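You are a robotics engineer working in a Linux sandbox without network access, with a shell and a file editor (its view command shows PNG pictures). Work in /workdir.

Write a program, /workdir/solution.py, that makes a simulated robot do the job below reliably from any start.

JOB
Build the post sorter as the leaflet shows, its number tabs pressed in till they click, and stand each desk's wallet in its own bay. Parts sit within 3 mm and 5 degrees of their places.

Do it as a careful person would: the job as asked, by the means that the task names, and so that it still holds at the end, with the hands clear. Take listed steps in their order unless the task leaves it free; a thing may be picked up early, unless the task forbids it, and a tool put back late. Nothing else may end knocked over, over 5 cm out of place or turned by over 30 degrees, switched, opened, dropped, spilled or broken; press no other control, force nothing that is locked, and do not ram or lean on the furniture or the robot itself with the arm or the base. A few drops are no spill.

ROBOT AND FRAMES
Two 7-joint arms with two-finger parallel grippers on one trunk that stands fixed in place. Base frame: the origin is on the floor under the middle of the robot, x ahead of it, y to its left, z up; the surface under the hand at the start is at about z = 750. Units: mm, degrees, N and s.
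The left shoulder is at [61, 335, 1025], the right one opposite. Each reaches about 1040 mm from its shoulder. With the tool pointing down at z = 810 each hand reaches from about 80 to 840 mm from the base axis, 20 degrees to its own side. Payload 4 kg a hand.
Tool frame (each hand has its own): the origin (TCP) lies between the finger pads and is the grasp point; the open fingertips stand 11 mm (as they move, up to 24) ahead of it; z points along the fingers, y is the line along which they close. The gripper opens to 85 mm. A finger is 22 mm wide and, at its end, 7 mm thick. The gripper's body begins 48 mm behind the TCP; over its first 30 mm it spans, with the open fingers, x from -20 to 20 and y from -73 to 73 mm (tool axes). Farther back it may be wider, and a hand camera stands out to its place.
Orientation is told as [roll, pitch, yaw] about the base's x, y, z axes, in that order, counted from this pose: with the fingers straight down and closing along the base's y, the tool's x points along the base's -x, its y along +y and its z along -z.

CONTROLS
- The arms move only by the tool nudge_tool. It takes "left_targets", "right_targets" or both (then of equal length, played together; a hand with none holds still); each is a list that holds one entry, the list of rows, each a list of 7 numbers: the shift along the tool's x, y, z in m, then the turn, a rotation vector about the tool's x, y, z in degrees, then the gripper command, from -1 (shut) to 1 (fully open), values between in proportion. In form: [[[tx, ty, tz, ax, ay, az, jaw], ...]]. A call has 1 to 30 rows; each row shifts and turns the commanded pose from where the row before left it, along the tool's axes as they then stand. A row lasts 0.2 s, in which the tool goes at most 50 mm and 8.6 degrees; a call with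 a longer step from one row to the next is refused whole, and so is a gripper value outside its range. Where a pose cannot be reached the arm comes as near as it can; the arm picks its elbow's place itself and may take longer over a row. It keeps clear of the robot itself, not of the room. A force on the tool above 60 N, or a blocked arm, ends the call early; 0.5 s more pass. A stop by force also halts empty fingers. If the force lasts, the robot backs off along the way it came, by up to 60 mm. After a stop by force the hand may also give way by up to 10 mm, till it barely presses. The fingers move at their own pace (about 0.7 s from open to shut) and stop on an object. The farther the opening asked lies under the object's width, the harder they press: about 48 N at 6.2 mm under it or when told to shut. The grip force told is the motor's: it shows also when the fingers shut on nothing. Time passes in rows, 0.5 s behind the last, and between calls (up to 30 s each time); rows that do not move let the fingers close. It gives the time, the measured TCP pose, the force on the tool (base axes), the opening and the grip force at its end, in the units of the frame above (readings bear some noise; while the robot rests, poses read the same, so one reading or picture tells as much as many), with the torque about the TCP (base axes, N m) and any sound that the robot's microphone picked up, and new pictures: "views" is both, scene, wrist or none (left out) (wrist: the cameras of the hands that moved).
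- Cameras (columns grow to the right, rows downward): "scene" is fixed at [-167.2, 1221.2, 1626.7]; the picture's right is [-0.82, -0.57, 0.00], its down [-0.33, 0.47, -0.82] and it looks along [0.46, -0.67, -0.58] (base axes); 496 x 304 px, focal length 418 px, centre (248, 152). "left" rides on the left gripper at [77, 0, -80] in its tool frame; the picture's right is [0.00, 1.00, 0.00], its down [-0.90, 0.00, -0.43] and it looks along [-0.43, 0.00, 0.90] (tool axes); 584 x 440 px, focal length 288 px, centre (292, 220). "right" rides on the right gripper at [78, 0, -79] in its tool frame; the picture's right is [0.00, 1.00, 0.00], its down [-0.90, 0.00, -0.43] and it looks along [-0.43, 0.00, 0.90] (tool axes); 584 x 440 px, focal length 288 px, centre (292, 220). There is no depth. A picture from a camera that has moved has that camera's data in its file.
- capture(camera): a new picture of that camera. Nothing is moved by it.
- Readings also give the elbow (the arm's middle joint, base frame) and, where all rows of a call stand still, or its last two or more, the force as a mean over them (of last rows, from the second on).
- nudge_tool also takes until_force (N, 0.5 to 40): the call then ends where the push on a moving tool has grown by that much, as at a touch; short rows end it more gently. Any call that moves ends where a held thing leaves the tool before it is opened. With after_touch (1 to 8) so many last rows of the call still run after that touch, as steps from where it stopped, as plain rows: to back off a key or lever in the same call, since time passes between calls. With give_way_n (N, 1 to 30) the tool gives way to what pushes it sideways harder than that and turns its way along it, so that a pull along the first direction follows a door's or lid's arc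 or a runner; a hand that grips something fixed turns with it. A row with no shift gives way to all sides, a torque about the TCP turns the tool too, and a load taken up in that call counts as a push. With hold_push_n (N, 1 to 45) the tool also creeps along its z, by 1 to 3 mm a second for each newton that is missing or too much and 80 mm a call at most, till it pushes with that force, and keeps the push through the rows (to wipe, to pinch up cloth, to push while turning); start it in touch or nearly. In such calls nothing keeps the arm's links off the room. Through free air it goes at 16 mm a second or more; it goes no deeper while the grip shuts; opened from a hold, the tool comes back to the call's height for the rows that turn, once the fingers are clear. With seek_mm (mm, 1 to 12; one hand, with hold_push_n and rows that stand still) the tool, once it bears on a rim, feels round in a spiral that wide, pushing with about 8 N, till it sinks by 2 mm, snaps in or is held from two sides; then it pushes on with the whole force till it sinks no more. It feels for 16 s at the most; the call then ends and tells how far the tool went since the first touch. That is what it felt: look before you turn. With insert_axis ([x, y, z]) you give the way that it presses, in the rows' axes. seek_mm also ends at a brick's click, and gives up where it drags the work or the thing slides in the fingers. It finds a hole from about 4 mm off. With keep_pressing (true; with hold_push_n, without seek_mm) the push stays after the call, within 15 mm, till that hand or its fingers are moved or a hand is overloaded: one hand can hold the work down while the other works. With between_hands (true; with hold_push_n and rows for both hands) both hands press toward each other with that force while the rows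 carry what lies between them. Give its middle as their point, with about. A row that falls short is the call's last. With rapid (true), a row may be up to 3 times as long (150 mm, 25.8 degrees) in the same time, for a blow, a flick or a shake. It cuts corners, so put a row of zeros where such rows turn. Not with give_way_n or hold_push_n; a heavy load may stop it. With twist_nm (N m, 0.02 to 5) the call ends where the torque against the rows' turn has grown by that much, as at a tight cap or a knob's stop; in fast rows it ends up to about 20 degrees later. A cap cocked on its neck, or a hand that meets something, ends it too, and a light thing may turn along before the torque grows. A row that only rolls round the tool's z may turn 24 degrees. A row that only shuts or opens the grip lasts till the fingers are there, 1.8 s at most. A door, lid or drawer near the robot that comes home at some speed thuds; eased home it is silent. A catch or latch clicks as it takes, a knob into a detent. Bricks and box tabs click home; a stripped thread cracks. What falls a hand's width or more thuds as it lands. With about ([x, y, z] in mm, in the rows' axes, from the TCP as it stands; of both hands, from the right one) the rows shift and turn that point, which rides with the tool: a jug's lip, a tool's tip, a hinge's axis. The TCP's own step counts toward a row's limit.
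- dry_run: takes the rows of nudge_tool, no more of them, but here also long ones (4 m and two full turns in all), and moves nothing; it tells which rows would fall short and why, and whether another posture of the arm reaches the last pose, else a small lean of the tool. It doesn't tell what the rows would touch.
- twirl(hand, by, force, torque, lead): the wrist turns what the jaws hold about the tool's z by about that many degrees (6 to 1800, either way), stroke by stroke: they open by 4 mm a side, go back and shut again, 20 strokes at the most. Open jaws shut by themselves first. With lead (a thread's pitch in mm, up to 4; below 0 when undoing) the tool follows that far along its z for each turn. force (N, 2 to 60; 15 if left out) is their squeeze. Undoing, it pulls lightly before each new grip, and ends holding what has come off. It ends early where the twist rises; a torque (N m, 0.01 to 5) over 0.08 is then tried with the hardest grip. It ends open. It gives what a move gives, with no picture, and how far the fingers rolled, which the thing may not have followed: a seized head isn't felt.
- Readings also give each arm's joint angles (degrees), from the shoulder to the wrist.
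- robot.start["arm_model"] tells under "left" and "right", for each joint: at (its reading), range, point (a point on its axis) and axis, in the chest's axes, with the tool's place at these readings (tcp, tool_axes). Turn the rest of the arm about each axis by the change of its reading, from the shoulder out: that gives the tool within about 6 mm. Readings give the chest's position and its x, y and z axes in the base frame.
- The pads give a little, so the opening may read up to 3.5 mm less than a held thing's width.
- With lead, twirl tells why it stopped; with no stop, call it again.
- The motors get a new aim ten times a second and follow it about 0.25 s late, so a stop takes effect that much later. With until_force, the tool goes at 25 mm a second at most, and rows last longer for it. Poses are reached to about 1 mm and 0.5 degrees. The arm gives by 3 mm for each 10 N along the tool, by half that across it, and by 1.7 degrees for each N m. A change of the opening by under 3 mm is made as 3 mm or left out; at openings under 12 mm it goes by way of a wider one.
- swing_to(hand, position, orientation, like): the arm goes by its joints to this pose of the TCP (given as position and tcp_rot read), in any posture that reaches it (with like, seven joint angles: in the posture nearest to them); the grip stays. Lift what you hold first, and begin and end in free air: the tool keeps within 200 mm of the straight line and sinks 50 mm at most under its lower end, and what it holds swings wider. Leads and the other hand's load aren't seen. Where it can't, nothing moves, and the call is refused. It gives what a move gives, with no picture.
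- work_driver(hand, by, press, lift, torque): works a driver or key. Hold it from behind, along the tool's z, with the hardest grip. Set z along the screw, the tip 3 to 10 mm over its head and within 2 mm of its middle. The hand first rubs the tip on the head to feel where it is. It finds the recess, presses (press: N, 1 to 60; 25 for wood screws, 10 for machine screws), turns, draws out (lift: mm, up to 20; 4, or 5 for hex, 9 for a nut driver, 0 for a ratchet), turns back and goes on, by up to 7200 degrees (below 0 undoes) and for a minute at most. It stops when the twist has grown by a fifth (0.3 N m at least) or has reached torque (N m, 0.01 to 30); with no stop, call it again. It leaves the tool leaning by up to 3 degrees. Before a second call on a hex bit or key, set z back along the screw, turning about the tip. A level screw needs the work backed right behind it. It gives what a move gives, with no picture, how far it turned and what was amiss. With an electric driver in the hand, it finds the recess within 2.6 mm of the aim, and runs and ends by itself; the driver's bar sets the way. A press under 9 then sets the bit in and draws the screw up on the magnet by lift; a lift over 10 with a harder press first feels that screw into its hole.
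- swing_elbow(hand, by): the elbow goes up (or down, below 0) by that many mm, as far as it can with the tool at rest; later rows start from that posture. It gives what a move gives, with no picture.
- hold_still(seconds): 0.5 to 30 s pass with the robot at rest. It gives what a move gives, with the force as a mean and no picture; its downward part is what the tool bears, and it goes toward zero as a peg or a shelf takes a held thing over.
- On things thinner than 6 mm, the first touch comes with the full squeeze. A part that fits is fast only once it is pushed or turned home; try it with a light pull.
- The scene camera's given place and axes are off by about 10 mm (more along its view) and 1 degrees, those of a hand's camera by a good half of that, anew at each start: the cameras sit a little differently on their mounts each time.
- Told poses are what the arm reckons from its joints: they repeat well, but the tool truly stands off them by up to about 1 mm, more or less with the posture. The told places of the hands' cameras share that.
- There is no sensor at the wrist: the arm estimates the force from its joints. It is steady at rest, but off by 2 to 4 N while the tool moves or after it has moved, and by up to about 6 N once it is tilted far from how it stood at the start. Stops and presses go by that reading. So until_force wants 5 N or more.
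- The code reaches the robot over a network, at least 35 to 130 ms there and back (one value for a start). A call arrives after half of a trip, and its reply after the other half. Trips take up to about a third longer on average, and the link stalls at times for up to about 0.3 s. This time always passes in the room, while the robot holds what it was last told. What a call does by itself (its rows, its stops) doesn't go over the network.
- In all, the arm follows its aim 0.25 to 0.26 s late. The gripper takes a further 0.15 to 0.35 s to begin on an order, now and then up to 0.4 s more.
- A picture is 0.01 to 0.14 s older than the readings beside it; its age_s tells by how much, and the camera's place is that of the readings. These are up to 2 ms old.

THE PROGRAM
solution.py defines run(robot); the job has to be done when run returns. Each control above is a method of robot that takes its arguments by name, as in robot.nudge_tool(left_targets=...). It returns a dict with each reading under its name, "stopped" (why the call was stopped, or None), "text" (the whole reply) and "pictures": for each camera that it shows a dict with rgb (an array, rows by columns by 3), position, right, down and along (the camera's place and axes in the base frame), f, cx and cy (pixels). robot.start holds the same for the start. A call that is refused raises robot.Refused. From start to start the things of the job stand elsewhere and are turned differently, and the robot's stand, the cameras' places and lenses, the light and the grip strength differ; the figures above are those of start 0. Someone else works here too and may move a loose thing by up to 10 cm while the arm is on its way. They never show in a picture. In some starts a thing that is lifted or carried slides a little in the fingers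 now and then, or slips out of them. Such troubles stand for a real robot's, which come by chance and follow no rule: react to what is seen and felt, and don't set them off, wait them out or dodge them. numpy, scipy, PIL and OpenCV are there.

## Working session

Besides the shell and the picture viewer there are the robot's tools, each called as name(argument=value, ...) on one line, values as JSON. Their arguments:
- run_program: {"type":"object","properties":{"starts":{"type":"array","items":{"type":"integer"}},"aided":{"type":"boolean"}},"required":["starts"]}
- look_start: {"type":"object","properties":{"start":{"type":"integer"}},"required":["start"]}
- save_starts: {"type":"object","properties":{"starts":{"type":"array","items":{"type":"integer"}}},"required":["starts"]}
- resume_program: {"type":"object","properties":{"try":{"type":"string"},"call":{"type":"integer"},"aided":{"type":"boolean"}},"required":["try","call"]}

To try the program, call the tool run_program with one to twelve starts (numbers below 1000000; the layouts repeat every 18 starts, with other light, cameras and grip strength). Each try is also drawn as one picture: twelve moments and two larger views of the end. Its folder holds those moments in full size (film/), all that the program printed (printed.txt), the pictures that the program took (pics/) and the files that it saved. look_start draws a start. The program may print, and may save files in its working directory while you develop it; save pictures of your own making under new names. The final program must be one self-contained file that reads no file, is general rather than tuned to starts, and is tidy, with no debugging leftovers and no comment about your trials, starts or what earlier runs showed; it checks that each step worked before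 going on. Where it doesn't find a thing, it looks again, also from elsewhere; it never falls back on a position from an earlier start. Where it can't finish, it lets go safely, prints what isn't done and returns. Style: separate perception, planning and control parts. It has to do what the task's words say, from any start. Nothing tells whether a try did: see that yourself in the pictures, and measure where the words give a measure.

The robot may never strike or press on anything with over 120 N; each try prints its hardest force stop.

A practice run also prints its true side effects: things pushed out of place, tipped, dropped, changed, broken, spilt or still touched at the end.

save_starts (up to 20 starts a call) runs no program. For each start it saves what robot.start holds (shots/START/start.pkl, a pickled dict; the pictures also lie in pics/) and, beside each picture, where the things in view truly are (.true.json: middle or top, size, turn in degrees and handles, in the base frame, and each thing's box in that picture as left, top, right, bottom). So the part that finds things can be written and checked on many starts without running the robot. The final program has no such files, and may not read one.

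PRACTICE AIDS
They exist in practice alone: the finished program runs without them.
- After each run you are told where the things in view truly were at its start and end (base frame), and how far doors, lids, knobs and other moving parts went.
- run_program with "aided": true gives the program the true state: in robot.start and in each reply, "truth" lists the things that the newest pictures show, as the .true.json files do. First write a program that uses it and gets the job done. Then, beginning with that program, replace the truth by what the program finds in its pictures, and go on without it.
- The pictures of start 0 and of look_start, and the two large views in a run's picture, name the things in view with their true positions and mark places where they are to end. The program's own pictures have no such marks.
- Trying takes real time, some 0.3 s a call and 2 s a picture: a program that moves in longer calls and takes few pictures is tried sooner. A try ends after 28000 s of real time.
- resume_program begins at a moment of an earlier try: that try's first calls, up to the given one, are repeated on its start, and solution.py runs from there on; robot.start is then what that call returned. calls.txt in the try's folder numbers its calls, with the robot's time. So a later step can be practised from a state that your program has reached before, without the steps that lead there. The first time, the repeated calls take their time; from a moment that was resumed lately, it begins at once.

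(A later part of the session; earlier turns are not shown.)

```bash
cd /workdir && cat src/00_head.py src/32_planning.py
```

```text
"""Builds the post sorter as its leaflet shows and stands the wallets in their bays.

The things are found by matching their shapes to pictures from the hands' cameras. The left hand does
most of the work; the right one fetches tabs that lie far to its side and helps to right a toppled rail.
Parts of this file: geometry, the things' shapes, perception, planning, control, looking, the job.
Units are mm, degrees and N. A pose is a 4 x 4 matrix.
"""
import contextlib
import functools
import itertools
from dataclasses import dataclass

import cv2
import numpy as np
from scipy import ndimage
from scipy.optimize import least_squares, linear_sum_assignment
from scipy.spatial.transform import Rotation


class Trouble(Exception):
    """A step did not work out."""


# ======================================================================================
# Geometry
# ======================================================================================

def shift(x=0.0, y=0.0, z=0.0):
    pose = np.eye(4)
    pose[:3, 3] = x, y, z
    return pose


def turn(x=0.0, y=0.0, z=0.0):
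    """The turn by a rotation vector."""
    pose = np.eye(4)
    pose[:3, :3] = cv2.Rodrigues(np.radians([x, y, z]))[0]
    return pose


def place(x, y, z, yaw):
    return shift(x, y, z) @ turn(z=yaw)


def nudge(step):
    """The pose for six numbers: a shift and a rotation vector."""
    return shift(*step[:3]) @ turn(*step[3:6])


def step_of(pose):
    """The six numbers of a pose: the inverse of nudge."""
    return np.r_[pose[:3, 3], Rotation.from_matrix(pose[:3, :3]).as_rotvec(degrees=True)]


def inverse(pose):
    back = np.eye(4)
    back[:3, :3] = pose[:3, :3].T
    back[:3, 3] = -pose[:3, :3].T @ pose[:3, 3]
    return back


def apply(pose, points):
    return np.asarray(points, float) @ pose[:3, :3].T + pose[:3, 3]


def wrap(angle, period=360.0):
    return (angle + period / 2) % period - period / 2


def yaw_of(pose):
    """The twist of a pose about the vertical."""
    return np.degrees(np.arctan2(pose[1, 0] - pose[0, 1], pose[0, 0] + pose[1, 1]))


def distance(a, b):
    return float(np.linalg.norm(a[:3, 3] - b[:3, 3]))


def angle_between(a, b):
    return float(np.linalg.norm(step_of(inverse(a) @ b)[3:]))


def at_height(pose, z):
    return shift(z=z - pose[2, 3]) @ pose


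DOWN = np.diag([-1.0, 1.0, -1.0, 1.0])  # the tool with its fingers straight down
CORNERS = np.array(list(itertools.product((-1, 1), repeat=3)))


@dataclass
class Box:
    pose: np.ndarray
    half: np.ndarray

    @staticmethod
    def spanning(x, y, z):
        low, high = np.sort([x, y, z], axis=1).T.astype(float)
        return Box(shift(*(low + high) / 2), (high - low) / 2)

    @property
    def corners(self):
        return apply(self.pose, self.half * CORNERS)

    def moved(self, pose):
        return Box(pose @ self.pose, self.half)

    def grown(self, by):
        return Box(self.pose, self.half + by)

    def gap_to(self, points):
        """Signed distance of points from the box."""
        out = np.abs(apply(inverse(self.pose), points)) - self.half
        return np.linalg.norm(np.maximum(out, 0), axis=-1) + np.minimum(out.max(-1), 0)

    def hides(self, eye, points):
        """Which points lie behind the box as seen from eye."""
        back = inverse(self.pose)
        start = apply(back, eye)
        ray = apply(back, points) - start
        ray[np.abs(ray) < 1e-9] = 1e-9
        a, b = (-self.half - start) / ray, (self.half - start) / ray
        enter, leave = np.minimum(a, b).max(-1), np.maximum(a, b).min(-1)
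        return (enter < leave) & (enter < 1) & (leave > 0)


def moved(boxes, pose):
    return [box.moved(pose) for box in boxes]
# ======================================================================================
# Planning: clearance, routes and grips
# ======================================================================================

FURNITURE = [Box.spanning((0, 1300), (-1000, 1400), (TABLE - 100, TABLE)),
             Box.spanning((-300, 40), (-500, 500), (TABLE, 1500)),  # the robot's mast and shoulders
             Box.spanning((-30, 130), (265, 405), (TABLE, 1100)),
             Box.spanning((-30, 130), (-405, -265), (TABLE, 1100))]
CROSSING_HEIGHTS = (812, 830, 850, 870, 900, 930, 990, 1050)
TAB_TILTS = (0, -12, 12, -24, 24, -35, 35, -45, 45, -55, 55)
WALLET_SQUEEZE = 4.0  # a wallet takes only a light grip
HOVER = 50  # how high over a thing the hand halts to look at it


@functools.cache
def hand(width):
    """The hand's boxes, the bulky ones with some room to spare."""
    return fingers(width) + [box.grown(4) for box in PALM]


class Obstacles:
    def __init__(self, boxes):
        self.poses = np.array([box.pose for box in boxes + FURNITURE])
        self.halves = np.array([box.half for box in boxes + FURNITURE])

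    def clearance(self, boxes, path):
        """The least gap, up to 30 mm, that the boxes leave when carried along the path."""
        poses = (np.array(path)[:, None] @ np.array([box.pose for box in boxes])).reshape(-1, 4, 4)
        halves = np.tile([box.half for box in boxes], (len(path), 1))
        offsets = poses[:, None, :3, 3] - self.poses[:, :3, 3]
        middles = np.einsum("nmi,mij->nmj", offsets, self.poses[:, :3, :3])
        apart = np.linalg.norm(np.maximum(np.abs(middles) - self.halves, 0), axis=2)
        i, j = np.nonzero(apart < np.linalg.norm(halves, axis=1)[:, None] + 30)
        if not len(i):
            return 30.0
        # Separating axes, in each obstacle's frame: both boxes' own and their cross products.
        own = np.einsum("nij,nik->njk", poses[i, :3, :3], self.poses[j, :3, :3])
        fixed = np.broadcast_to(np.eye(3), own.shape)
        axes = np.concatenate([fixed, own, np.cross(fixed[:, :, None], own[:, None]).reshape(-1, 9, 3)], 1)
        lengths = np.linalg.norm(axes, axis=2)
        gaps = (np.abs(np.einsum("nak,nk->na", axes, middles[i, j]))
                - np.einsum("nak,nk->na", np.abs(axes), self.halves[j])
                - np.einsum("naj,nj->na", np.abs(np.einsum("nak,njk->naj", axes, own)), halves[i]))
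        gaps = np.where(lengths > 0.05, gaps / np.maximum(lengths, 0.05), -np.inf)
        return min(float(gaps.max(1).min()), 30.0)


def shaft(pose, height=140):
    """Poses straight above one, as the hand passes them on its way down."""
    return [shift(z=z) @ pose for z in range(0, height, 10)]


@dataclass
class Route:
    legs: list  # paths: up, across, down
    end: Posture
    room: float  # the joints' least room to their limits


def plan_route(start, goal, solid, obstacles, lowest=0, descent=0):
    """The lowest way up, across and down, by descent at least, on which solid passes over the obstacles."""
    kinematics, tool = start.kinematics, start.tool
    for height in (h for h in CROSSING_HEIGHTS if h >= lowest):
        first, second = (kinematics.leaned(at_height(pose, max(height, pose[2, 3])))
                         for pose in (tool, shift(z=descent) @ goal))
        if obstacles.clearance(solid, [first, second]) < 14:
            continue
        up, down = (kinematics.path(a, b) if distance(a, b) > 0.5 else []
                    for a, b in ((tool, first), (second, goal)))
        raised, room_up = kinematics.follow(start.joints, up[1::2] + up[-1:])
        laps, over, room = kinematics.best_laps(raised, first, second)
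        if obstacles.clearance(solid, kinematics.path(first, second, laps, mm=14, degrees=6)) >= 14:
            end, room_down = kinematics.follow(over, down[1::2] + down[-1:])
            return Route([up, kinematics.path(first, second, laps), down], Posture(kinematics, end, goal),
                         min(room_up, room, room_down))
    return Route([], start, -np.inf)


def plan_detour(start, goal, solid, obstacles):
    """A route on which the fingers first turn straight down, away from the wrist's dead point."""
    first = plan_route(start, straightened(at_height(start.tool, 930)), solid, obstacles)
    second = plan_route(first.end, goal, solid, obstacles)
    return Route(first.legs + second.legs, second.end,
                 min(first.room, second.room, obstacles.clearance(solid, [first.end.tool]) - 14))


def plan_way_in(start, load, goal, solid, obstacles, desk):
    """Paths that lift a load just over the stand's height and take it away from the desk's front edge."""
    lifted = shift(z=STAND_TOP + 8) @ start.tool
    for inward in np.array([100, 80, 60]) - (inverse(desk.pose) @ load.pose)[0, 3]:
        inner = shift(*inward * desk.pose[:3, 0]) @ lifted
        if inward > 15 and obstacles.clearance(solid, line(lifted, inner, mm=8)) > 3:
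            joints, room = start.kinematics.follow(start.joints, line(lifted, inner))
            there = Posture(start.kinematics, joints, inner)
            if room > 5 and plan_route(there, goal, solid, obstacles).room > 0:
                return [line(start.tool, lifted), line(lifted, inner)]
    return []


@dataclass
class Grip:
    tool: np.ndarray  # in the thing's frame
    width: float  # of the thing between the fingers
    opening: float  # of the fingers as they come and leave
    cost: float = 0.0
    squeeze: float = 8.0  # how much less than its width the fingers are told


@dataclass
class Carry:
    """A way to take a thing and to set it down."""
    grip: Grip
    goal: np.ndarray  # the thing, set down
    cost: float


def strain(gap, room=np.inf):
    """The cost of a tight gap and of joints near their limits."""
    return np.inf if gap <= 0 or room < 2 else 8 * max(2.5 - gap, 0) + max(14 - room, 0)


def best_carry(start, thing, grips, goals, obstacles, will_do=lambda goal: True):
    """The cheapest way to take a thing by one of the grips to one of the goals; or None."""
    def gap_at(pose, grip):
        if not start.kinematics.within_reach(pose):
            return 0
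        gap = obstacles.clearance(hand(grip.opening), [pose])
        return gap if gap <= 0 else min(obstacles.clearance(hand(grip.opening), shaft(pose)),
                                        obstacles.clearance(hand(grip.width), [pose]))

    best = Carry(None, None, np.inf)
    goals = sorted(goals, key=lambda goal: angle_between(thing.pose, goal))
    for grip in sorted(grips, key=lambda grip: grip.cost):
        def is_better(gap, room=np.inf):
            return grip.cost + strain(gap, room) < best.cost - 1

        taking = thing.pose @ grip.tool
        ends = [goal for goal in goals if is_level_grip(goal @ grip.tool)]
        if not (ends and is_better(np.inf) and is_better(gap := gap_at(taking, grip))):
            continue
        there = plan_route(start, taking, hand(grip.opening), obstacles, descent=HOVER)
        solid = hand(grip.width) + moved(thing.shape.boxes, inverse(grip.tool))
        for goal in ends:
            if is_better(gap, there.room) and is_better(gap_there := gap_at(goal @ grip.tool, grip)):
                room = min(there.room, plan_route(there.end, goal @ grip.tool, solid, obstacles).room)
                if is_better(min(gap, gap_there), room) and will_do(goal):
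                    best = Carry(grip, goal, grip.cost + strain(min(gap, gap_there), room))
    return best if best.grip else None


def is_level_grip(tool):
    """Whether the fingers come from above and close along a level line."""
    return tool[2, 2] < -0.55 and abs(tool[2, 1]) < 0.1


def grip_pose(tip, closing, tilt, width):
    """The tool with its fingertips' middle at tip, closing along a level direction, tilted about it."""
    yaw = np.degrees(np.arctan2(closing[1], closing[0])) - 90
    return place(*tip, yaw) @ DOWN @ turn(y=tilt) @ shift(z=-fingertip(width))


def plate_grips(plate):
    width, balance = plate.shape.size[0], 4  # where along its top edge it hangs level
    return [Grip(grip_pose((0, balance + y, -34 + abs(tilt) / 4), (way, 0), tilt, width), width,
                 width + spare, cost + abs(y) / 4 + abs(tilt) / 2 + 16 - spare)
            for way, cost in ((1, 0), (-1, 8))  # the camera sees more of the plate from over its high end
            for y in (0, -25, 25) for tilt in (0, -12, 12, -24, 24) for spare in (16, 6)]


def rail_grips():
    return [Grip(grip_pose((x, 0, -18), (0, way), 0, 12), 12, 28, abs(x) / 10)
            for x in (-21, 21, -63, 63) for way in (-1, 1)]


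def toppled_rail_grips():
    return [Grip(grip_pose((21, -13, -3.5), (0, way), 0, 26), 26, 26 + spare, 16 - spare)
            for way in (-1, 1) for spare in (16, 8)]


# How a toppled rail is righted, in the air between the arms: its pose as the left hand offers it, with
# the right hand's grip, and its pose as the right hand offers it back, with the left hand's.
RAIL_HANDOVERS = [
    (place(400, 80, 1020, 152) @ turn(x=30),
     Grip(turn(x=-90) @ grip_pose((-30, 0, -12), (0, 1), -40, 12), 12, 36)),
    (place(400, 80, 1020, 110) @ turn(x=90),
     Grip(turn(x=-90) @ grip_pose((21, 0, -18), (0, -1), 0, 12), 12, 36))]


def wallet_grips():
    return [Grip(grip_pose((0, y, 9 * abs(np.sin(np.radians(tilt))) - depth), (way, 0), tilt, 14), 14, 26,
                 abs(tilt) / 4 + abs(y) / 6 + cost, WALLET_SQUEEZE)
            for way in (-1, 1) for tilt in (0, -15, 15, -28, 28, -40, 40) for y in (0, -35, 35)
            for depth, cost in ((23, 0), (16.5, 4))]


def face_grips():
    """Grips from straight above on an upright tab's faces, as the narrow gaps between the sockets ask."""
    return [Grip(grip_pose((0, 0, -depth), (0, way), 0, 14), 14, 14 + spare, (3 - depth) + (12 - spare))
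            for way in (-1, 1) for depth in (3, 0, -3) for spare in (12, 8)]


def tab_grips(pose):
    """Grips on a resting tab from all round: on its sides, or at a cost on its corners."""
    corners = tab_corners(pose)
    floor, top = corners[:, 2].min(), corners[:, 2].max()
    side = pose[:2, np.abs(pose[2, :2]).argmin()]
    spots = [(9, 0, 0), (9, 4, 8)]  # the fingertips: how far past its middle, how high, at what cost
    if top - floor > 20:
        spots = [(9, 0, 0), (9, 11.5, 1), (-5, 0, 4), (-5, 6, 6)]
    grips = []
    for skew in range(0, 360, 15):
        frame = turn(z=np.degrees(np.arctan2(side[1], side[0])) + skew)
        along, across = apply(inverse(frame), corners)[:, :2].T
        ends = along < along.min() + 0.5, along > along.max() - 0.5
        width, middles = np.ptp(along), [across[end].mean() for end in ends]
        if abs(middles[0] - middles[1]) > 14:
            continue
        middle = apply(frame, ((along.min() + along.max()) / 2, np.mean(middles), 0))[:2]
        for tilt, (reach, raised, cost) in itertools.product(TAB_TILTS, spots):
            heading = grip_pose((0, 0, 0), frame[:2, 0], tilt, width)[:2, 2]
            z = floor + 3 + 11 * abs(np.sin(np.radians(tilt))) + raised
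            tool = inverse(pose) @ grip_pose((*(middle + reach * heading), z), frame[:2, 0], tilt, width)
            cost += 0 if skew % 180 == 0 else 4 if skew % 90 == 0 else 12
            grips += [Grip(tool, width, width + spare, cost + 12 - spare) for spare in (12, 7)]
    return grips


def touches(tab):
    """Poses in which the shut fingertips bear on top of a tab, each with a cost."""
    middle = tab.pose[:3, 3] + (0, 0, 1 / np.max(np.abs(tab.pose[2, :3]) / TAB.boxes[0].half))
    tips = np.array([(x, y, fingertip(0)) for x in (-11, 11) for y in (-6.5, 6.5)])
    tilts = (0, -4, 4, -10, 10, -22, 22)
    for yaw, roll, tilt in itertools.product(range(0, 360, 15), range(-36, 37, 9), tilts):
        turned = turn(z=yaw) @ DOWN @ turn(roll, tilt)
        corners = apply(turned, tips)
        lowest = corners[corners[:, 2] < corners[:, 2].min() + 0.3].mean(0)
        for aside in (0, -6, 6):
            yield shift(*middle - lowest) @ turned @ shift(aside), (abs(roll) + abs(tilt) + abs(aside)) / 3


def plan_drag(start, tab, world):
    """A way to slide a cornered tab under the fingertips to where it can be gripped.

    Returns the tool's pose on the tab and the shift, or None.
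    """
    obstacles, desk, kinematics = Obstacles(world.boxes(tab)), world["desk"].pose, start.kinematics
    grips = [grip for grip in tab_grips(tab.pose) if grip.cost == 0 and (tab.pose @ grip.tool)[2, 2] < -0.95]

    def has_room(pose):
        return any(kinematics.within_reach(pose @ grip.tool)
                   and obstacles.clearance(hand(grip.opening + 10), [pose @ grip.tool]) > 4
                   and obstacles.clearance(hand(grip.opening), shaft(pose @ grip.tool)) > 2 for grip in grips)

    def strides(heading, count):
        return [shift(*apply(turn(z=yaw_of(desk) + heading), (12 * k, 0, 0))) for k in range(count + 1)]

    @functools.cache
    def strides_to_room(heading):
        """How many strides that way it takes; 0 where something is in the tab's way."""
        least = min(obstacles.clearance(TAB.boxes, [shift(z=5) @ tab.pose]), 3) - 0.2
        for count, stride in enumerate(strides(heading, 24)):
            pose = stride @ tab.pose
            if (obstacles.clearance(TAB.boxes, [shift(z=5) @ pose]) < least
                    or apply(inverse(desk), pose[:3, 3])[0] < 40):
                break
            if count > 1 and has_room(pose):
                return count
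        return 0

    options = []
    for tool, cost in [] if has_room(tab.pose) else touches(tab):
        if kinematics.within_reach(tool) and obstacles.clearance(hand(0), [tool]) > 0:
            for heading in filter(strides_to_room, range(0, 360, 10)):
                way = strides(heading, strides_to_room(heading))
                gap = obstacles.clearance(hand(0), [stride @ tool for stride in way[::2] + way[-1:]])
                if gap > 0 and kinematics.within_reach(way[-1] @ tool):
                    options.append((cost + 3 * max(6 - gap, 0) + len(way) / 4, tool, way[-1]))
    ways = ((tool, way) for _, tool, way in sorted(options, key=lambda option: option[0])
            if obstacles.clearance(hand(0), shaft(tool) + shaft(way @ tool)) > 0)
    for tool, way in itertools.islice(ways, 60):
        there = plan_route(start, tool, hand(0), obstacles, descent=HOVER)
        if min(there.room, kinematics.follow(there.end.joints, line(tool, way @ tool))[1]) > 5:
            return tool, way
    return None


@dataclass
class Tipping:
    """A way to take a wall or a wallet that leans on its neighbour."""
    approach: list  # poses of the tool, each with the opening from there on
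    pose: np.ndarray  # of the part, by the time that the fingers have shut
    grip: Grip


def tippings(part, slant):
    """Ways to take a leaning part by its top or an end, the fingers raising it by slant as they shut."""
    width, length, height = part.shape.size
    squeeze = WALLET_SQUEEZE if part.shape is WALLET else Grip.squeeze
    pose = leaning(part.shape, part.pose, -slant)
    tan, cos = np.tan(np.radians(slant)), np.cos(np.radians(slant))
    spots = [((0, y, -depth), tilt, shift(z=35))
             for y in (0, -45, 45) for depth in (10, 15, 20) for tilt in (0, -15, 15, -28, 28)]
    spots += [((0, end * (length / 2 - depth), z - height), -end * tilt, shift(y=35 * end)) for end in (-1, 1)
              for depth in (2, 8, 15) for z in range(9, 70, 3) for tilt in (20, 28, 40, 55)]
    pad = [(x, 0, fingertip(width) - z) for x in range(-11, 12, 2) for z in range(0, 37, 2)]

    def are_on_part(y, up):
        return np.any([box.gap_to(np.c_[0 * y, y, up - height]) < 0 for box in part.shape.boxes], axis=0)

    for (tip, tilt, back), way in itertools.product(spots, (-1, 1)):
        tool = grip_pose(tip, (way, 0), way * tilt, width)
        _, y, up = apply(shift(z=height) @ tool, pad).T
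        at_first, at_last = are_on_part(y, up / cos + abs(tan) * width / 2), are_on_part(y, up)
        covered, up = min(at_first.mean(), at_last.mean()), up[at_first | at_last]
        for spare in (10, 6, 3) if covered > 0.1 else ():
            aside, extra = tan * (up.min() + up.max()) / 2, abs(tan) * np.ptp(up) + width / cos - width
            inward = [(pose @ shift(share * aside) @ tool, width + spare + share * extra)
                      for share in np.linspace(1, 0, int(abs(aside) / 6) + 1, endpoint=False)]
            cost = 40 * max(0.45 - covered, 0) + abs(tilt) / 10 + abs(slant) / 4 + 10 - spare
            yield Tipping([(pose @ back @ shift(aside) @ tool, inward[0][1]), *inward], pose,
                          Grip(tool, width, width + spare, cost, squeeze))


def swing_up(part, pose):
    """Poses by which a part turns about its foot, from a leaning pose till it stands over its slot."""
    foot = shift(z=-part.shape.size[2]) @ DOWN
    over_slot = at_height(part.home @ foot, (pose @ foot)[2, 3] + 3)
    return [step @ inverse(foot) for step in line(pose @ foot, over_slot, degrees=4)]


def plan_tipping(start, part, world):
    """The cheapest tipping that the hand has room for; or None."""
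    kinematics, obstacles, lean = start.kinematics, Obstacles(world.boxes(part)), lean_of(part.pose)
    slants = [slant for slant in (0, lean / 2, lean) if abs(slant) < 45]
    too_awkward = []  # for the arm's joints
    for tipping in sorted((one for slant in slants for one in tippings(part, slant)),
                          key=lambda one: one.grip.cost):
        ((outside, opening), (inside, _)), grip = tipping.approach[:2], tipping.grip
        if not kinematics.within_reach(outside) or any(angle_between(outside, one) < 1 for one in too_awkward):
            continue
        path = [pose @ grip.tool for pose in (tipping.pose, *swing_up(part, tipping.pose))]
        passes = [(opening, line(outside, inside, mm=12) + shaft(outside)), (grip.width, path),
                  *((width, [tool]) for tool, width in tipping.approach)]
        margin = (grip.opening - grip.width) / 3
        if all(obstacles.clearance(hand(width), poses) > margin for width, poses in passes[::-1]):
            there = plan_route(start, outside, hand(opening), Obstacles(world.boxes()))
            if min(there.room, kinematics.follow(there.end.joints, path)[1]) > 3:
                return tipping
            too_awkward.append(outside)
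    return None


def both_ways(goal):
    return [goal, goal @ turn(z=180)]


def places_on_stand(world, tab, rests):
    """Free places on the stand's top for a tab that rests with one of those turns."""
    others = Obstacles(world.boxes(tab, world["stand"]))
    poses = [resting(world["stand"].pose @ place(x, 0, 0, yaw) @ rest, TABLE + STAND_TOP)
             for x in (-33, 33) for yaw in range(0, 360, 30) for rest in rests]
    return [pose for pose in poses if others.clearance(TAB.boxes, [pose]) > 5]


def leads_to(goals, start, obstacles, most):
    """A test for a tab's pose: whether a carry that costs less than most takes it from there to a goal."""
    known = {}

    def test(pose):
        if pose.tobytes() not in known:
            grips = [grip for grip in tab_grips(pose) if grip.cost < most]
            carry = best_carry(start, Thing("tab", TAB, pose), grips, goals, obstacles)
            known[pose.tobytes()] = carry is not None and carry.cost < most
        return known[pose.tobytes()]

    return test


def viewing_pose(eye, target, yaw):
    """The tool's pose with its camera at eye, so that target shows clear of the fingers."""
    lean = np.eye(4)
    lean[:3, :3] = Rotation.align_vectors([np.subtract(target, eye)], [(0, 0, -1)])[0].as_matrix()
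    return shift(*eye) @ lean @ turn(z=yaw) @ DOWN @ turn(y=12) @ shift(-77, 0, 80)


def eyes_above(shoulder, target, heights):
    """Places for the camera over a point, the most direct first."""
    inward = (shoulder - target) * (1, 1, 0)
    inward /= np.linalg.norm(inward)
    return [target + height * (back * inward + (0, 0, 1))
            for height in heights for back in (0, 0.2, -0.2, 0.45, 0.8)]


def plan_view(start, solid, target, eyes, yaw, blockers, obstacles):
    """A route to a pose from which the camera sees target, from the first of the eyes that will do."""
    rim = target + 20 * CORNERS * (1, 1, 0)
    for hidden, eye in itertools.product((0, 0.6, 1), eyes):
        if np.any([box.hides(eye, rim) for box in blockers + FURNITURE], axis=0).mean() > hidden:
            continue
        for step in (0, 45, -45, 90, -90, 135, -135, 180):
            pose = viewing_pose(eye, target, yaw + step)
            if start.kinematics.within_reach(pose) and obstacles.clearance(solid, shaft(pose)) > 12:
                route = plan_route(start, pose, solid, obstacles)
                if route.room > 8:
                    return route
    return None
```

```bash
cd /workdir && cat src/40_control.py
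```

```text
# ======================================================================================
# Control
# ======================================================================================

GIVE = 0.3  # of the arm along the fingers, in mm for each N
SWING_HEIGHT = 1070.0  # from where a move by the joints stays clear of the desk's things


class Arm:
    """One arm: keeps track of the commanded pose and turns poses into rows."""

    def __init__(self, robot, side):
        self.robot, self.side = robot, side
        self.kinematics = Kinematics(robot.start, side)
        self.reading = robot.start
        self.aim = self.pose
        self.moves = 1  # how many readings the aim has been checked against
        self.jaw = 1.0
        self.mount = np.eye(4)  # from the camera's told pose to its true one
        self.grey = np.ones(3)  # the base's colour in the camera
        self.sounds = ""  # all that was heard in this arm's moves

    def _read(self, name):
        return np.array(self.reading[f"{self.side}_{name}"], float)

    @property
    def pose(self):
        pose = shift(*self._read("position"))
        pose[:3, :3] = Rotation.from_euler("xyz", self._read("tcp_rot"), degrees=True).as_matrix()
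        return pose @ DOWN

    @property
    def joints(self):
        return self._read("joint angles")

    @property
    def posture(self):
        return Posture(self.kinematics, self.joints, self.aim)

    @property
    def width(self):
        return float(self._read("width"))

    def is_gripping(self):
        """Whether the fingers are shut on something; a slack grip is read again."""
        for _ in range(3):
            if self.width > 1.5 and self._read("finger_force") > 8:
                return True
            if self.width < (self.jaw + 1) * 85 / 2 + 1.5:
                break
            Arm.play(self, [self.aim])
        return False

    def _call(self, control, **arguments):
        try:
            self.reading = getattr(self.robot, control)(**arguments)
        except self.robot.Refused as refusal:
            raise Trouble(f"{control} was refused: {refusal}") from None
        self.sounds += str(self.reading.get("heard", ""))
        return self.reading["stopped"]

    def _rows(self, path):
        rows, last = [], self.aim
        for pose in path:
            step = step_of(inverse(last) @ pose)
            rows.append([*map(float, step[:3] / 1000), *map(float, step[3:]), self.jaw])
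            last = pose
        return rows

    def play(self, path, **options):
        """Goes through the poses; returns why the move was stopped, or None."""
        for first in range(0, len(path), 30):
            part = path[first:first + 30]
            before = self.aim
            stopped = self._call("nudge_tool", **{f"{self.side}_targets": [self._rows(part)]}, **options)
            self.aim = part[-1]
            if stopped:
                self.aim = self._aim_after_stop(before, part[-1])
                return stopped
        return None

    def _aim_after_stop(self, start, goal):
        """A stopped move leaves the aim on its line, as far along as the tool got."""
        way = goal[:3, 3] - start[:3, 3]
        along = (self.pose[:3, 3] - start[:3, 3]) @ way / max(way @ way, 1e-6)
        aim = shift(*(along * way)) @ start
        aim[:3, :3] = min((start, goal), key=lambda pose: angle_between(pose, self.pose))[:3, :3]
        if distance(aim, self.pose) > 3:
            aim[:3, 3] = self.pose[:3, 3]
        return aim if angle_between(aim, self.pose) < 1.5 else self.pose

    def follow(self, legs):
        """Moves through free air along the paths, with a halt after each."""
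        for path in filter(None, legs):
            start = self.aim
            for _ in range(3):
                if stopped := self.play(path):
                    raise Trouble(f"the {self.side} arm did not get there: {stopped}")
                if self._check_aim():
                    break
                if np.linalg.norm(self._read("wrist_force")) > 18:
                    self.play(line(self.aim, start, mm=10)[:4])
                    raise Trouble(f"the {self.side} arm met something on its way")
                path = line(self.aim, path[-1])
            else:
                raise Trouble(f"the {self.side} arm does not reach {np.round(path[-1][:3, 3])}")

    def _check_aim(self):
        """Corrects the aim by where the tool rests in free air; tells whether the two agreed."""
        for _ in range(2):
            if distance(self.pose, self.aim) < 3 and angle_between(self.pose, self.aim) < 1.2:
                self.moves += 1
                error = step_of(inverse(self.aim) @ self.pose)
                share = 0.5 if distance(self.pose, self.aim) < 1.6 else 1  # small errors are partly stiction
                self.aim = self.aim @ nudge(np.r_[share * error[:3], error[3:] / min(self.moves, 25)])
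                return True
            self.play([self.aim])  # the arm may still be settling
        self.aim, self.moves = self.pose, 1
        return False

    def move(self, goal, mm=40.0):
        """A straight move through free air."""
        self.follow([self.kinematics.path(self.aim, goal, mm=mm)])

    def rise(self, by):
        self.move(shift(z=by) @ self.aim, mm=25)

    def feel(self, goal, force, mm=4.0):
        """A slow straight move that ends at a touch; tells whether there was one."""
        return self.play(self.kinematics.path(self.aim, goal, mm=mm), until_force=force) is not None

    def push(self, path, force, **options):
        """Goes through the poses while pushing along the fingers with that force; then eases off."""
        self.play(path, hold_push_n=force, **options)
        for _ in range(4):
            self.aim = self.pose
            force = -self._read("wrist_force") @ self.aim[:3, 2]
            if force > 6:
                self.aim = self.aim @ shift(z=GIVE * force)
                self.play([self.pose])
        self.moves = 0

    def swing(self, joints):
        """Goes by the joints into a posture."""
        pose = self.kinematics.forward(joints)[0]
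        turns = Rotation.from_matrix((pose @ DOWN)[:3, :3]).as_euler("xyz", degrees=True)
        self._call("swing_to", hand=self.side, position=pose[:3, 3].tolist(), orientation=turns.tolist(),
                   like=joints.tolist())
        self.aim, self.moves = self.pose, 1

    def set_fingers(self, width):
        jaw = float(np.clip(2 * width / 85 - 1, -1, 1))
        if jaw != self.jaw:
            self.jaw = jaw
            self.play([self.aim])

    def look(self):
        """A picture from the hand's camera, with the arm at rest."""
        self.play([self.aim])
        picture = self.robot.capture(camera=self.side)["pictures"][self.side]
        return View(picture, self.pose, self.width, self.mount, self.grey)


class Hand(Arm):
    """An arm that finds its way among the things and carries them, while its partner is parked."""

    def __init__(self, robot, side, world):
        super().__init__(robot, side)
        self.world = world
        self.partner = None
        self.load = None  # the thing in the fingers
        self.hold = None  # the tool in its frame
        self.origin = None  # its pose before it was taken

    @property
    def solid(self):
        held = moved(self.load.shape.boxes, inverse(self.hold)) if self.load else []
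        return hand(self.width) + held

    @property
    def obstacles(self):
        return Obstacles(self.world.boxes(self.load))

    @property
    def is_parked(self):
        return np.abs(self.joints - PARKED).max() < 10

    def play(self, path, **options):
        stopped = super().play(path, **options)
        if self.load:
            self.load.pose = self.pose @ inverse(self.hold)
            if not self.is_gripping():
                lost, self.load, self.aim = self.load, None, self.pose
                fallen = at_height(lost.pose, self.origin[2, 3])
                lost.pose = self.origin if distance(fallen, self.origin) < 30 else fallen
                lost.is_lost = lost.shape is TAB
                raise Trouble(f"the {lost.name} slipped out of the fingers")
        return stopped

    def go(self, goal):
        """Goes up, over the things and down to goal."""
        wish = self.posture, goal, self.solid, self.obstacles
        route = plan_route(*wish)
        if route.room < 0:
            route = max(route, plan_detour(*wish), key=lambda route: route.room)
        if route.room < -5:
            raise Trouble(f"the {self.side} arm finds no way to {np.round(goal[:3, 3])}")
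        self.partner.park()
        self.follow(route.legs)

    def swing_over(self, joints):
        """Rises well above the things and swings into a posture; this also undoes the elbow's drift."""
        if self.aim[2, 3] < SWING_HEIGHT - 30:
            above = at_height(self.aim, SWING_HEIGHT)
            outward = (above[:3, 3] - self.kinematics.shoulder) * (1, 1, 0)
            inner = shift(*(440 / np.linalg.norm(outward) - 1) * outward) @ above
            routes = [plan_route(self.posture, goal, self.solid, self.obstacles, lowest)
                      for lowest in (930, 0) for goal in (above, straightened(above), straightened(inner))]
            best = max(routes, key=lambda route: min(route.room, 12))
            self.follow(best.legs or [self.kinematics.path(self.aim, above)])
        self.swing(joints)

    def park(self):
        if not self.is_parked:
            self.swing_over(PARKED)

    def choose(self, thing, grips, goals, will_do=lambda goal: True):
        """The best carry or None; the arm parks first where that makes it easier."""
        wish = thing, grips, goals, Obstacles(self.world.boxes(thing)), will_do
        carry = best_carry(self.posture, *wish)
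        if not self.is_parked and (carry is None or carry.cost > carry.grip.cost + 5):
            other = best_carry(self.kinematics.parked(), *wish)
            if other and (carry is None or other.cost < carry.cost - 4):
                self.park()
                return other
        return carry

    def look_from(self, eyes, target, subject=(), yaw=180):
        """A view of a point that belongs to the things named as subject."""
        blockers = self.world.boxes(self.load, *subject)
        route = plan_view(self.posture, self.solid, target, eyes, yaw, blockers, self.obstacles)
        if route is None and not self.is_parked:
            self.park()
            return self.look_from(eyes, target, subject, yaw)
        if route is None:
            raise Trouble(f"there is no way to look at {np.round(target)}")
        self.partner.park()
        self.follow(route.legs)
        return self.look()

    def look_at(self, target, heights, subject=(), yaw=180):
        return self.look_from(eyes_above(self.kinematics.shoulder, target, heights), target, subject, yaw)

    def approach(self, thing, grip):
        """Goes to just above a thing, and looks at it."""
        self.set_fingers(grip.opening)
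        self.go(shift(z=HOVER) @ thing.pose @ grip.tool)
        return self.look()

    def take(self, thing, grip):
        """From just above the thing: goes down round it and shuts the fingers."""
        goal, above = thing.pose @ grip.tool, self.aim[2, 3]
        if distance(at_height(goal, above), self.aim) > 1.5 or angle_between(goal, self.aim) > 2:
            self.move(at_height(goal, above))
        self.grasp(thing, grip)

    def grasp(self, thing, grip):
        """Feels its way straight to the grip and shuts the fingers; backs off where that fails."""
        start, goal = self.aim, thing.pose @ grip.tool
        if self.feel(goal, 9):
            self.move(start)
            raise Trouble(f"the fingers met something on their way to the {thing.name}")
        self.set_fingers(grip.width - grip.squeeze)
        if not (self.is_gripping() and -4 < self.width - grip.width < 2):
            self.set_fingers(grip.opening)
            self.move(start)
            raise Trouble(f"the fingers did not shut on the {thing.name}")
        off = step_of(inverse(goal) @ self.pose) * (1, 0, 1, 0, 1, 0)  # the fingers centre what they shut on
        self.load, self.hold, self.origin = thing, grip.tool @ nudge(off), thing.pose

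    def hand_over(self, pose, grip):
        """Holds the load out at pose till the partner has it by the grip, and draws back."""
        self.move(pose @ self.hold)
        self.partner.set_fingers(grip.opening)
        for back in (110, 40):
            self.partner.move(self.load.pose @ grip.tool @ shift(z=-back))
        self.partner.grasp(self.load, grip)
        self.partner.origin, self.load = self.origin, None
        self.set_fingers(self.width + 24)
        self.move(self.aim @ shift(z=-110))

    def bring(self, goal):
        """Carries the load to just above goal; from near the desk's edge it first comes in low."""
        tool = shift(z=16) @ goal @ self.hold
        desk = self.world["desk"]
        self.follow(plan_way_in(self.posture, self.load, tool, self.solid, self.obstacles, desk))
        self.go(tool)

    def lower(self, goal, force, beyond=6.0):
        """Feels straight down with the load toward goal; returns how far above it the load stays."""
        tool = goal @ self.hold
        if distance(at_height(tool, self.aim[2, 3]), self.aim) > 0.3 or angle_between(tool, self.aim) > 0.2:
            self.move(at_height(tool, self.aim[2, 3]))
        self.feel(shift(z=-beyond) @ tool, force)
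        return self.pose[2, 3] - tool[2, 3]

    def seek(self, goal, force):
        """Feels round for the hole on whose rim the load bears; returns how far above goal the load stays."""
        self.push(2 * [self.aim], force, seek_mm=3, insert_axis=(-self.aim[2, :3]).tolist())
        return self.load.pose[2, 3] - goal[2, 3]

    def drag(self, thing, tool, way):
        """From just above: bears on a thing with the shut fingertips and slides it over the desk."""
        self.move(at_height(tool, self.aim[2, 3]))
        self.feel(shift(z=-6) @ tool, 7)
        if abs(self.pose[2, 3] - tool[2, 3]) > 3:
            self.rise(HOVER)
            raise Trouble(f"the fingertips did not come down on the {thing.name}")
        start, bearing = self.pose, shift(z=-8 * GIVE) @ self.aim
        self.play([bearing])
        self.feel(way @ bearing, 20, mm=10)  # it ends early where something jams
        thing.pose = shift(*(self.pose - start)[:2, 3]) @ thing.pose
        self.rise(HOVER)

    def tip_up(self, part, tipping):
        """Takes a part that leans in its rack, swings it upright and sets it down in its slot."""
        (outside, opening), *inward = tipping.approach
        self.set_fingers(opening)
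        self.go(outside)
        for tool, opening in inward:
            if self.feel(tool, 9):
                self.move(outside)
                raise Trouble(f"the fingers met something on their way to the {part.name}")
            self.set_fingers(opening)
        part.pose = tipping.pose
        self.grasp(part, tipping.grip)
        self.origin = part.home
        self.follow([[pose @ self.hold for pose in swing_up(part, tipping.pose)]])
        self.set_down(part.home)

    def press(self, tool, force):
        """Presses with the shut fingertips on what lies below at tool; returns how far above they stay."""
        self.set_fingers(0)
        self.move(shift(z=7) @ tool)
        self.feel(shift(z=-3) @ tool, 6, mm=3)
        self.push(8 * [self.aim], force)
        above = self.pose[2, 3] - tool[2, 3]
        self.rise(10)
        return above

    def set_down(self, goal):
        """From above goal: lowers the load till it rests, and lets go."""
        load = self.load
        if self.lower(goal, 12, beyond=25) > 11 and load.carrier:
            self.seek(goal, 12)
        self.release(self.width + 12)
        load.pose = goal

    def put_back(self):
        self.go(shift(z=45) @ self.origin @ self.hold)
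        self.set_down(self.origin)

    def release(self, opening):
        """Lets go of the load and rises clear of it."""
        self.load = None
        self.set_fingers(opening)
        self.rise(HOVER)
```

```bash
cd /workdir; grep -n "no longer\|not where" runs/039_start58/trace.txt runs/039_start61/trace.txt runs/039_start58/printed.txt runs/039_start61/printed.txt | head; ls runs/039_start58 | head -30
```

```text
runs/039_start58/trace.txt:112:the rack of wallets is no longer found
runs/039_start61/trace.txt:38:divider 2: the divider 2 is not where it was
runs/039_start58/printed.txt:8:the rack of wallets is no longer found
runs/039_start61/printed.txt:4:divider 2: the divider 2 is not where it was
aims.pkl
calls.txt
ck_d115.pkl
ck_d186.pkl
ck_d224.pkl
ck_d318.pkl
ck_d354.pkl
ck_d390.pkl
ck_d425.pkl
ck_d78.pkl
film
film.png
log.pkl
log1.pkl
pics
printed.txt
solution.py
trace.txt
```

```bash
cd /workdir && sed -n 98,135p runs/039_start58/trace.txt | cut -c1-200; echo ------; sed -n 25,50p runs/039_start61/trace.txt | cut -c1-200; cat dev/m5.py | head -70
```

```text
  398 swing left [1.3, -0.1, 1.9, 0.1, -0.6, -0.1, 0.8]
  398 study_part 2 views share 0.98 foot [-1.2, -0.8, -0.9, 0.0, 0.3, 0.0] rack 0.88 [0.2, -0.3, 0.0, 0.0, 0.0, 0.0] 4s
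DROP red wallet k=2 leans [] OK
  402 confirm red wallet True [0.3, 0.4, 0.9, -0.0, -0.3, -0.1] sup 0.97
  405 grasp red wallet left tilt 15 w 13.6/14.0 cost 8 off [0.1, -0.0, -0.3, -0.0, -0.1, 0.0] t=700
  410 confirm_sorter True [0.2, -0.1, 0.0, 0.0, 0.0, 0.1]
  412 lower above -0.1 err [0.8, -0.7, -0.1, -0.2, -0.2, -0.1] F [-1.4, -1.2, 2.7] 
  416 confirm_sorter True [0.0, 0.1, 0.0, 0.0, 0.0, -0.1]
  416 confirm red wallet True [-0.1, -1.0, 0.0, 0.0, 0.0, 0.0] sup 0.94
  419 confirm purple wallet True [-0.2, 0.4, 0.0, 0.0, 0.0, -0.0] sup 0.94
  421 grasp purple wallet left tilt 15 w 13.6/14.0 cost 4 off [-0.5, -0.0, -0.3, -0.0, 0.1, 0.0] t=730
== checkpoint d425 call 425 t=734.1
  433 swing left [1.2, -0.1, 2.0, 0.1, -0.7, -0.1, 0.7]
  433 study_part 2 views share 0.62 foot [0.3, -11.7, 15.6, -5.0, 48.3, -1.5] rack 0.83 [0.5, -0.4, 0.0, 0.0, 0.0, -0.0] 4s
the rack of wallets is no longer found
  450 swing left [1.6, -0.2, 2.5, 0.3, -0.9, -0.3, 1.0]
  450 study_part 2 views share 0.96 foot [-4.2, 11.7, 25.2, 3.1, 39.9, 1.2] rack 0.88 [0.5, -0.3, 0.0, 0.0, 0.0, -0.0] 5s
  450 plan_tipping tip [-0.0, 65.8, -86.9] tilt 55 roll 40 opening 24/24 cost 6 2s
  457 grasp purple wallet left tilt 61 w 13.6/14.0 cost 6 off [-0.5, -0.0, -0.5, -0.0, 0.2, -0.0] t=800
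  459 lower above 7.8 err [-0.2, 1.1, 8.5, -0.5, 0.2, 0.1] F [-0.6, 0.3, 5.0] 
  471 swing left [0.9, -0.1, 1.4, 0.2, -0.4, -0.1, 0.4]
  471 study_part 2 views share 0.98 foot [-0.8, -0.1, -0.9, -0.1, 0.4, -0.1] rack 0.90 [0.6, -0.2, 0.0, 0.0, 0.0, -0.0] 5s
DROP purple wallet k=3 leans [40] OK
  475 confirm purple wallet True [0.2, -0.1, 0.9, 0.1, -0.4, -0.1] sup 1.00
  477 grasp purple wallet left tilt 15 w 13.6/14.0 cost 8 off [-0.0, -0.0, -0.6, -0.0, 0.1, 0.0] t=847
  482 confirm_sorter True [-0.3, -0.4, 0.0, 0.0, 0.0, -0.0]
  485 lower above 0.6 err [-0.6, -0.2, 0.6, -0.1, 0.1, -0.2] F [-2.0, -2.0, 8.5] 
  489 confirm_sorter True [0.1, -0.2, 0.0, 0.0, 0.0, 0.0]
  489 confirm purple wallet True [0.1, -0.3, 0.0, 0.0, 0.0, -0.2] sup 1.00
------
  146 confirm right end wall True [0.4, 0.4, -0.0, -0.0, 0.3, 0.0] sup 0.87
  148 grasp right end wall left tilt 0 w 6.0/6.0 cost 0 off [-0.3, 0.0, -0.3, 0.0, 0.2, -0.0] t=294
  153 confirm_sorter True [0.0, 0.0, 0.0, 0.0, 0.0, -0.2]
  155 lower above 0.3 err [0.1, -0.3, 0.3, 0.1, -0.2, -0.1] F [-2.7, -0.4, 9.3] 
  159 confirm_sorter True [-0.0, 0.1, 0.0, 0.0, 0.0, 0.1]
  159 confirm right end wall True [-0.4, -0.8, 0.0, 0.0, 0.0, 0.0] sup 0.82
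  165 confirm divider 2 True [0.7, 0.5, -0.0, -0.0, 0.4, 0.4] sup 0.73
  167 grasp divider 2 left tilt 5 w 4.0/4.0 cost 0 off [0.4, 0.0, -0.4, -0.0, 0.0, -0.0] t=320
== checkpoint d171 call 171 t=323.8
  183 refind rack of walls [-0.1, -0.1, 0.0, 0.0, 0.0, 0.2]
  192 study_part 3 views share 0.84 foot [-0.7, 1.7, 0.5, -0.0, 4.8, -0.0] rack 0.72 [-0.1, -0.4, 0.0, 0.0, 0.0, -0.1] 6s
DROP divider 2 k=2 leans [] OK
  196 confirm divider 2 False [0.0, 0.0, 0.0, 0.0, 0.0, 0.0] sup 0.77
divider 2: the divider 2 is not where it was
  205 study_part 3 views share 0.84 foot [-0.6, 1.6, 0.4, -0.0, 4.8, -0.0] rack 0.73 [-0.2, -0.3, 0.0, 0.0, 0.0, -0.1] 6s
  208 confirm divider 2 False [0.0, 0.0, 0.0, 0.0, 0.0, 0.0] sup 0.79
  210 grasp divider 2 left tilt 5 w 4.0/4.0 cost 0 off [0.1, 0.0, -0.3, -0.0, -0.1, -0.0] t=388
  215 confirm_sorter True [-0.1, -0.3, 0.0, 0.0, 0.0, 0.0]
  217 lower above 0.1 err [0.7, -0.5, 0.1, -0.0, 0.1, 0.1] F [-3.1, -1.0, 15.8] 
  221 confirm_sorter True [-0.0, 0.2, 0.0, 0.0, 0.0, 0.1]
  221 confirm divider 2 True [-0.0, -0.2, 0.0, 0.0, 0.0, 0.1] sup 1.00
  226 confirm divider 3 True [-0.4, 0.2, 0.0, 0.0, 0.0, -0.1] sup 0.84
  228 grasp divider 3 left tilt 0 w 4.0/4.0 cost 0 off [-0.4, 0.0, 0.3, -0.0, 0.0, -0.0] t=414
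== checkpoint d232 call 232 t=417.8
  241 study_part 3 views share 0.88 foot [0.1, 2.8, 0.3, -0.0, -0.1, 0.0] rack 0.77 [-0.3, -0.5, 0.0, 0.0, 0.0, -0.1] 6s
DROP divider 3 k=1 leans [] OK
def main(robot):
    Counting.limit = 2200
    job = Job(robot); job.scout.survey(); w = job.world; arm = job.left; base = w['base']
    rng = np.random.default_rng(int(robot.start['left_position'][0] * 10) + SEED)
    def sides(part):
        pitch = 38 if part.shape is WALLET else 33
        xs = [round((inverse(part.home) @ o.pose)[0, 3] / pitch) for o in w.riders(part.carrier) if o is not part]
        return {s: min([x * s for x in xs if x * s > 0], default=9) for s in (-1, 1)}
    def drop(part, grips):
        k = sides(part); s = max(k, key=lambda s: k[s] + rng.random())
        job.pick(arm, part, arm.choose(part, grips, [part.home]))
        arm.rise(40); arm.move(part.home @ shift(s * rng.uniform(4, 6), rng.uniform(-5, 5), 62) @ turn(y=s * 2.5) @ arm.hold)
        arm.load = None; arm.set_fingers(arm.width + 14); arm.rise(50); part.pose = part.home
        checkpoint(job, f'd{Counting.n}')
        _p = plan_tipping; n = []
        globals()['plan_tipping'] = lambda *a: (n.append(round(lean_of(part.pose))), _p(*a))[1]
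        try:
            for attempt in range(3):
                try: job.recover(part); print(f'DROP {part.name} k={k[s]} leans {n} OK'); return True
                except Trouble as t: print(t); job.empty_hands()
        finally: globals()['plan_tipping'] = _p
        print(f'DROP {part.name} k={k[s]} leans {n} FAILED')
    for names, step, grips in ((list(END_WALLS | DIVIDERS), job.fit_plate, plate_grips), (list(WALLETS), job.file_wallet, lambda p: wallet_grips())):
        tests = 0
        while names:
            inner = [n for n in names if max(sides(w[n]).values()) <= 3] if tests < 4 else []
            if not inner and step == job.file_wallet: break
            n = rng.choice(inner or names); names.remove(n)
            if inner:
                tests += 1
                try:
                    if not drop(w[n], grips(w[n])): return
                except Trouble as t: print(t); job.empty_hands()
            job.work_through(step, [n])
SEED = 0
```

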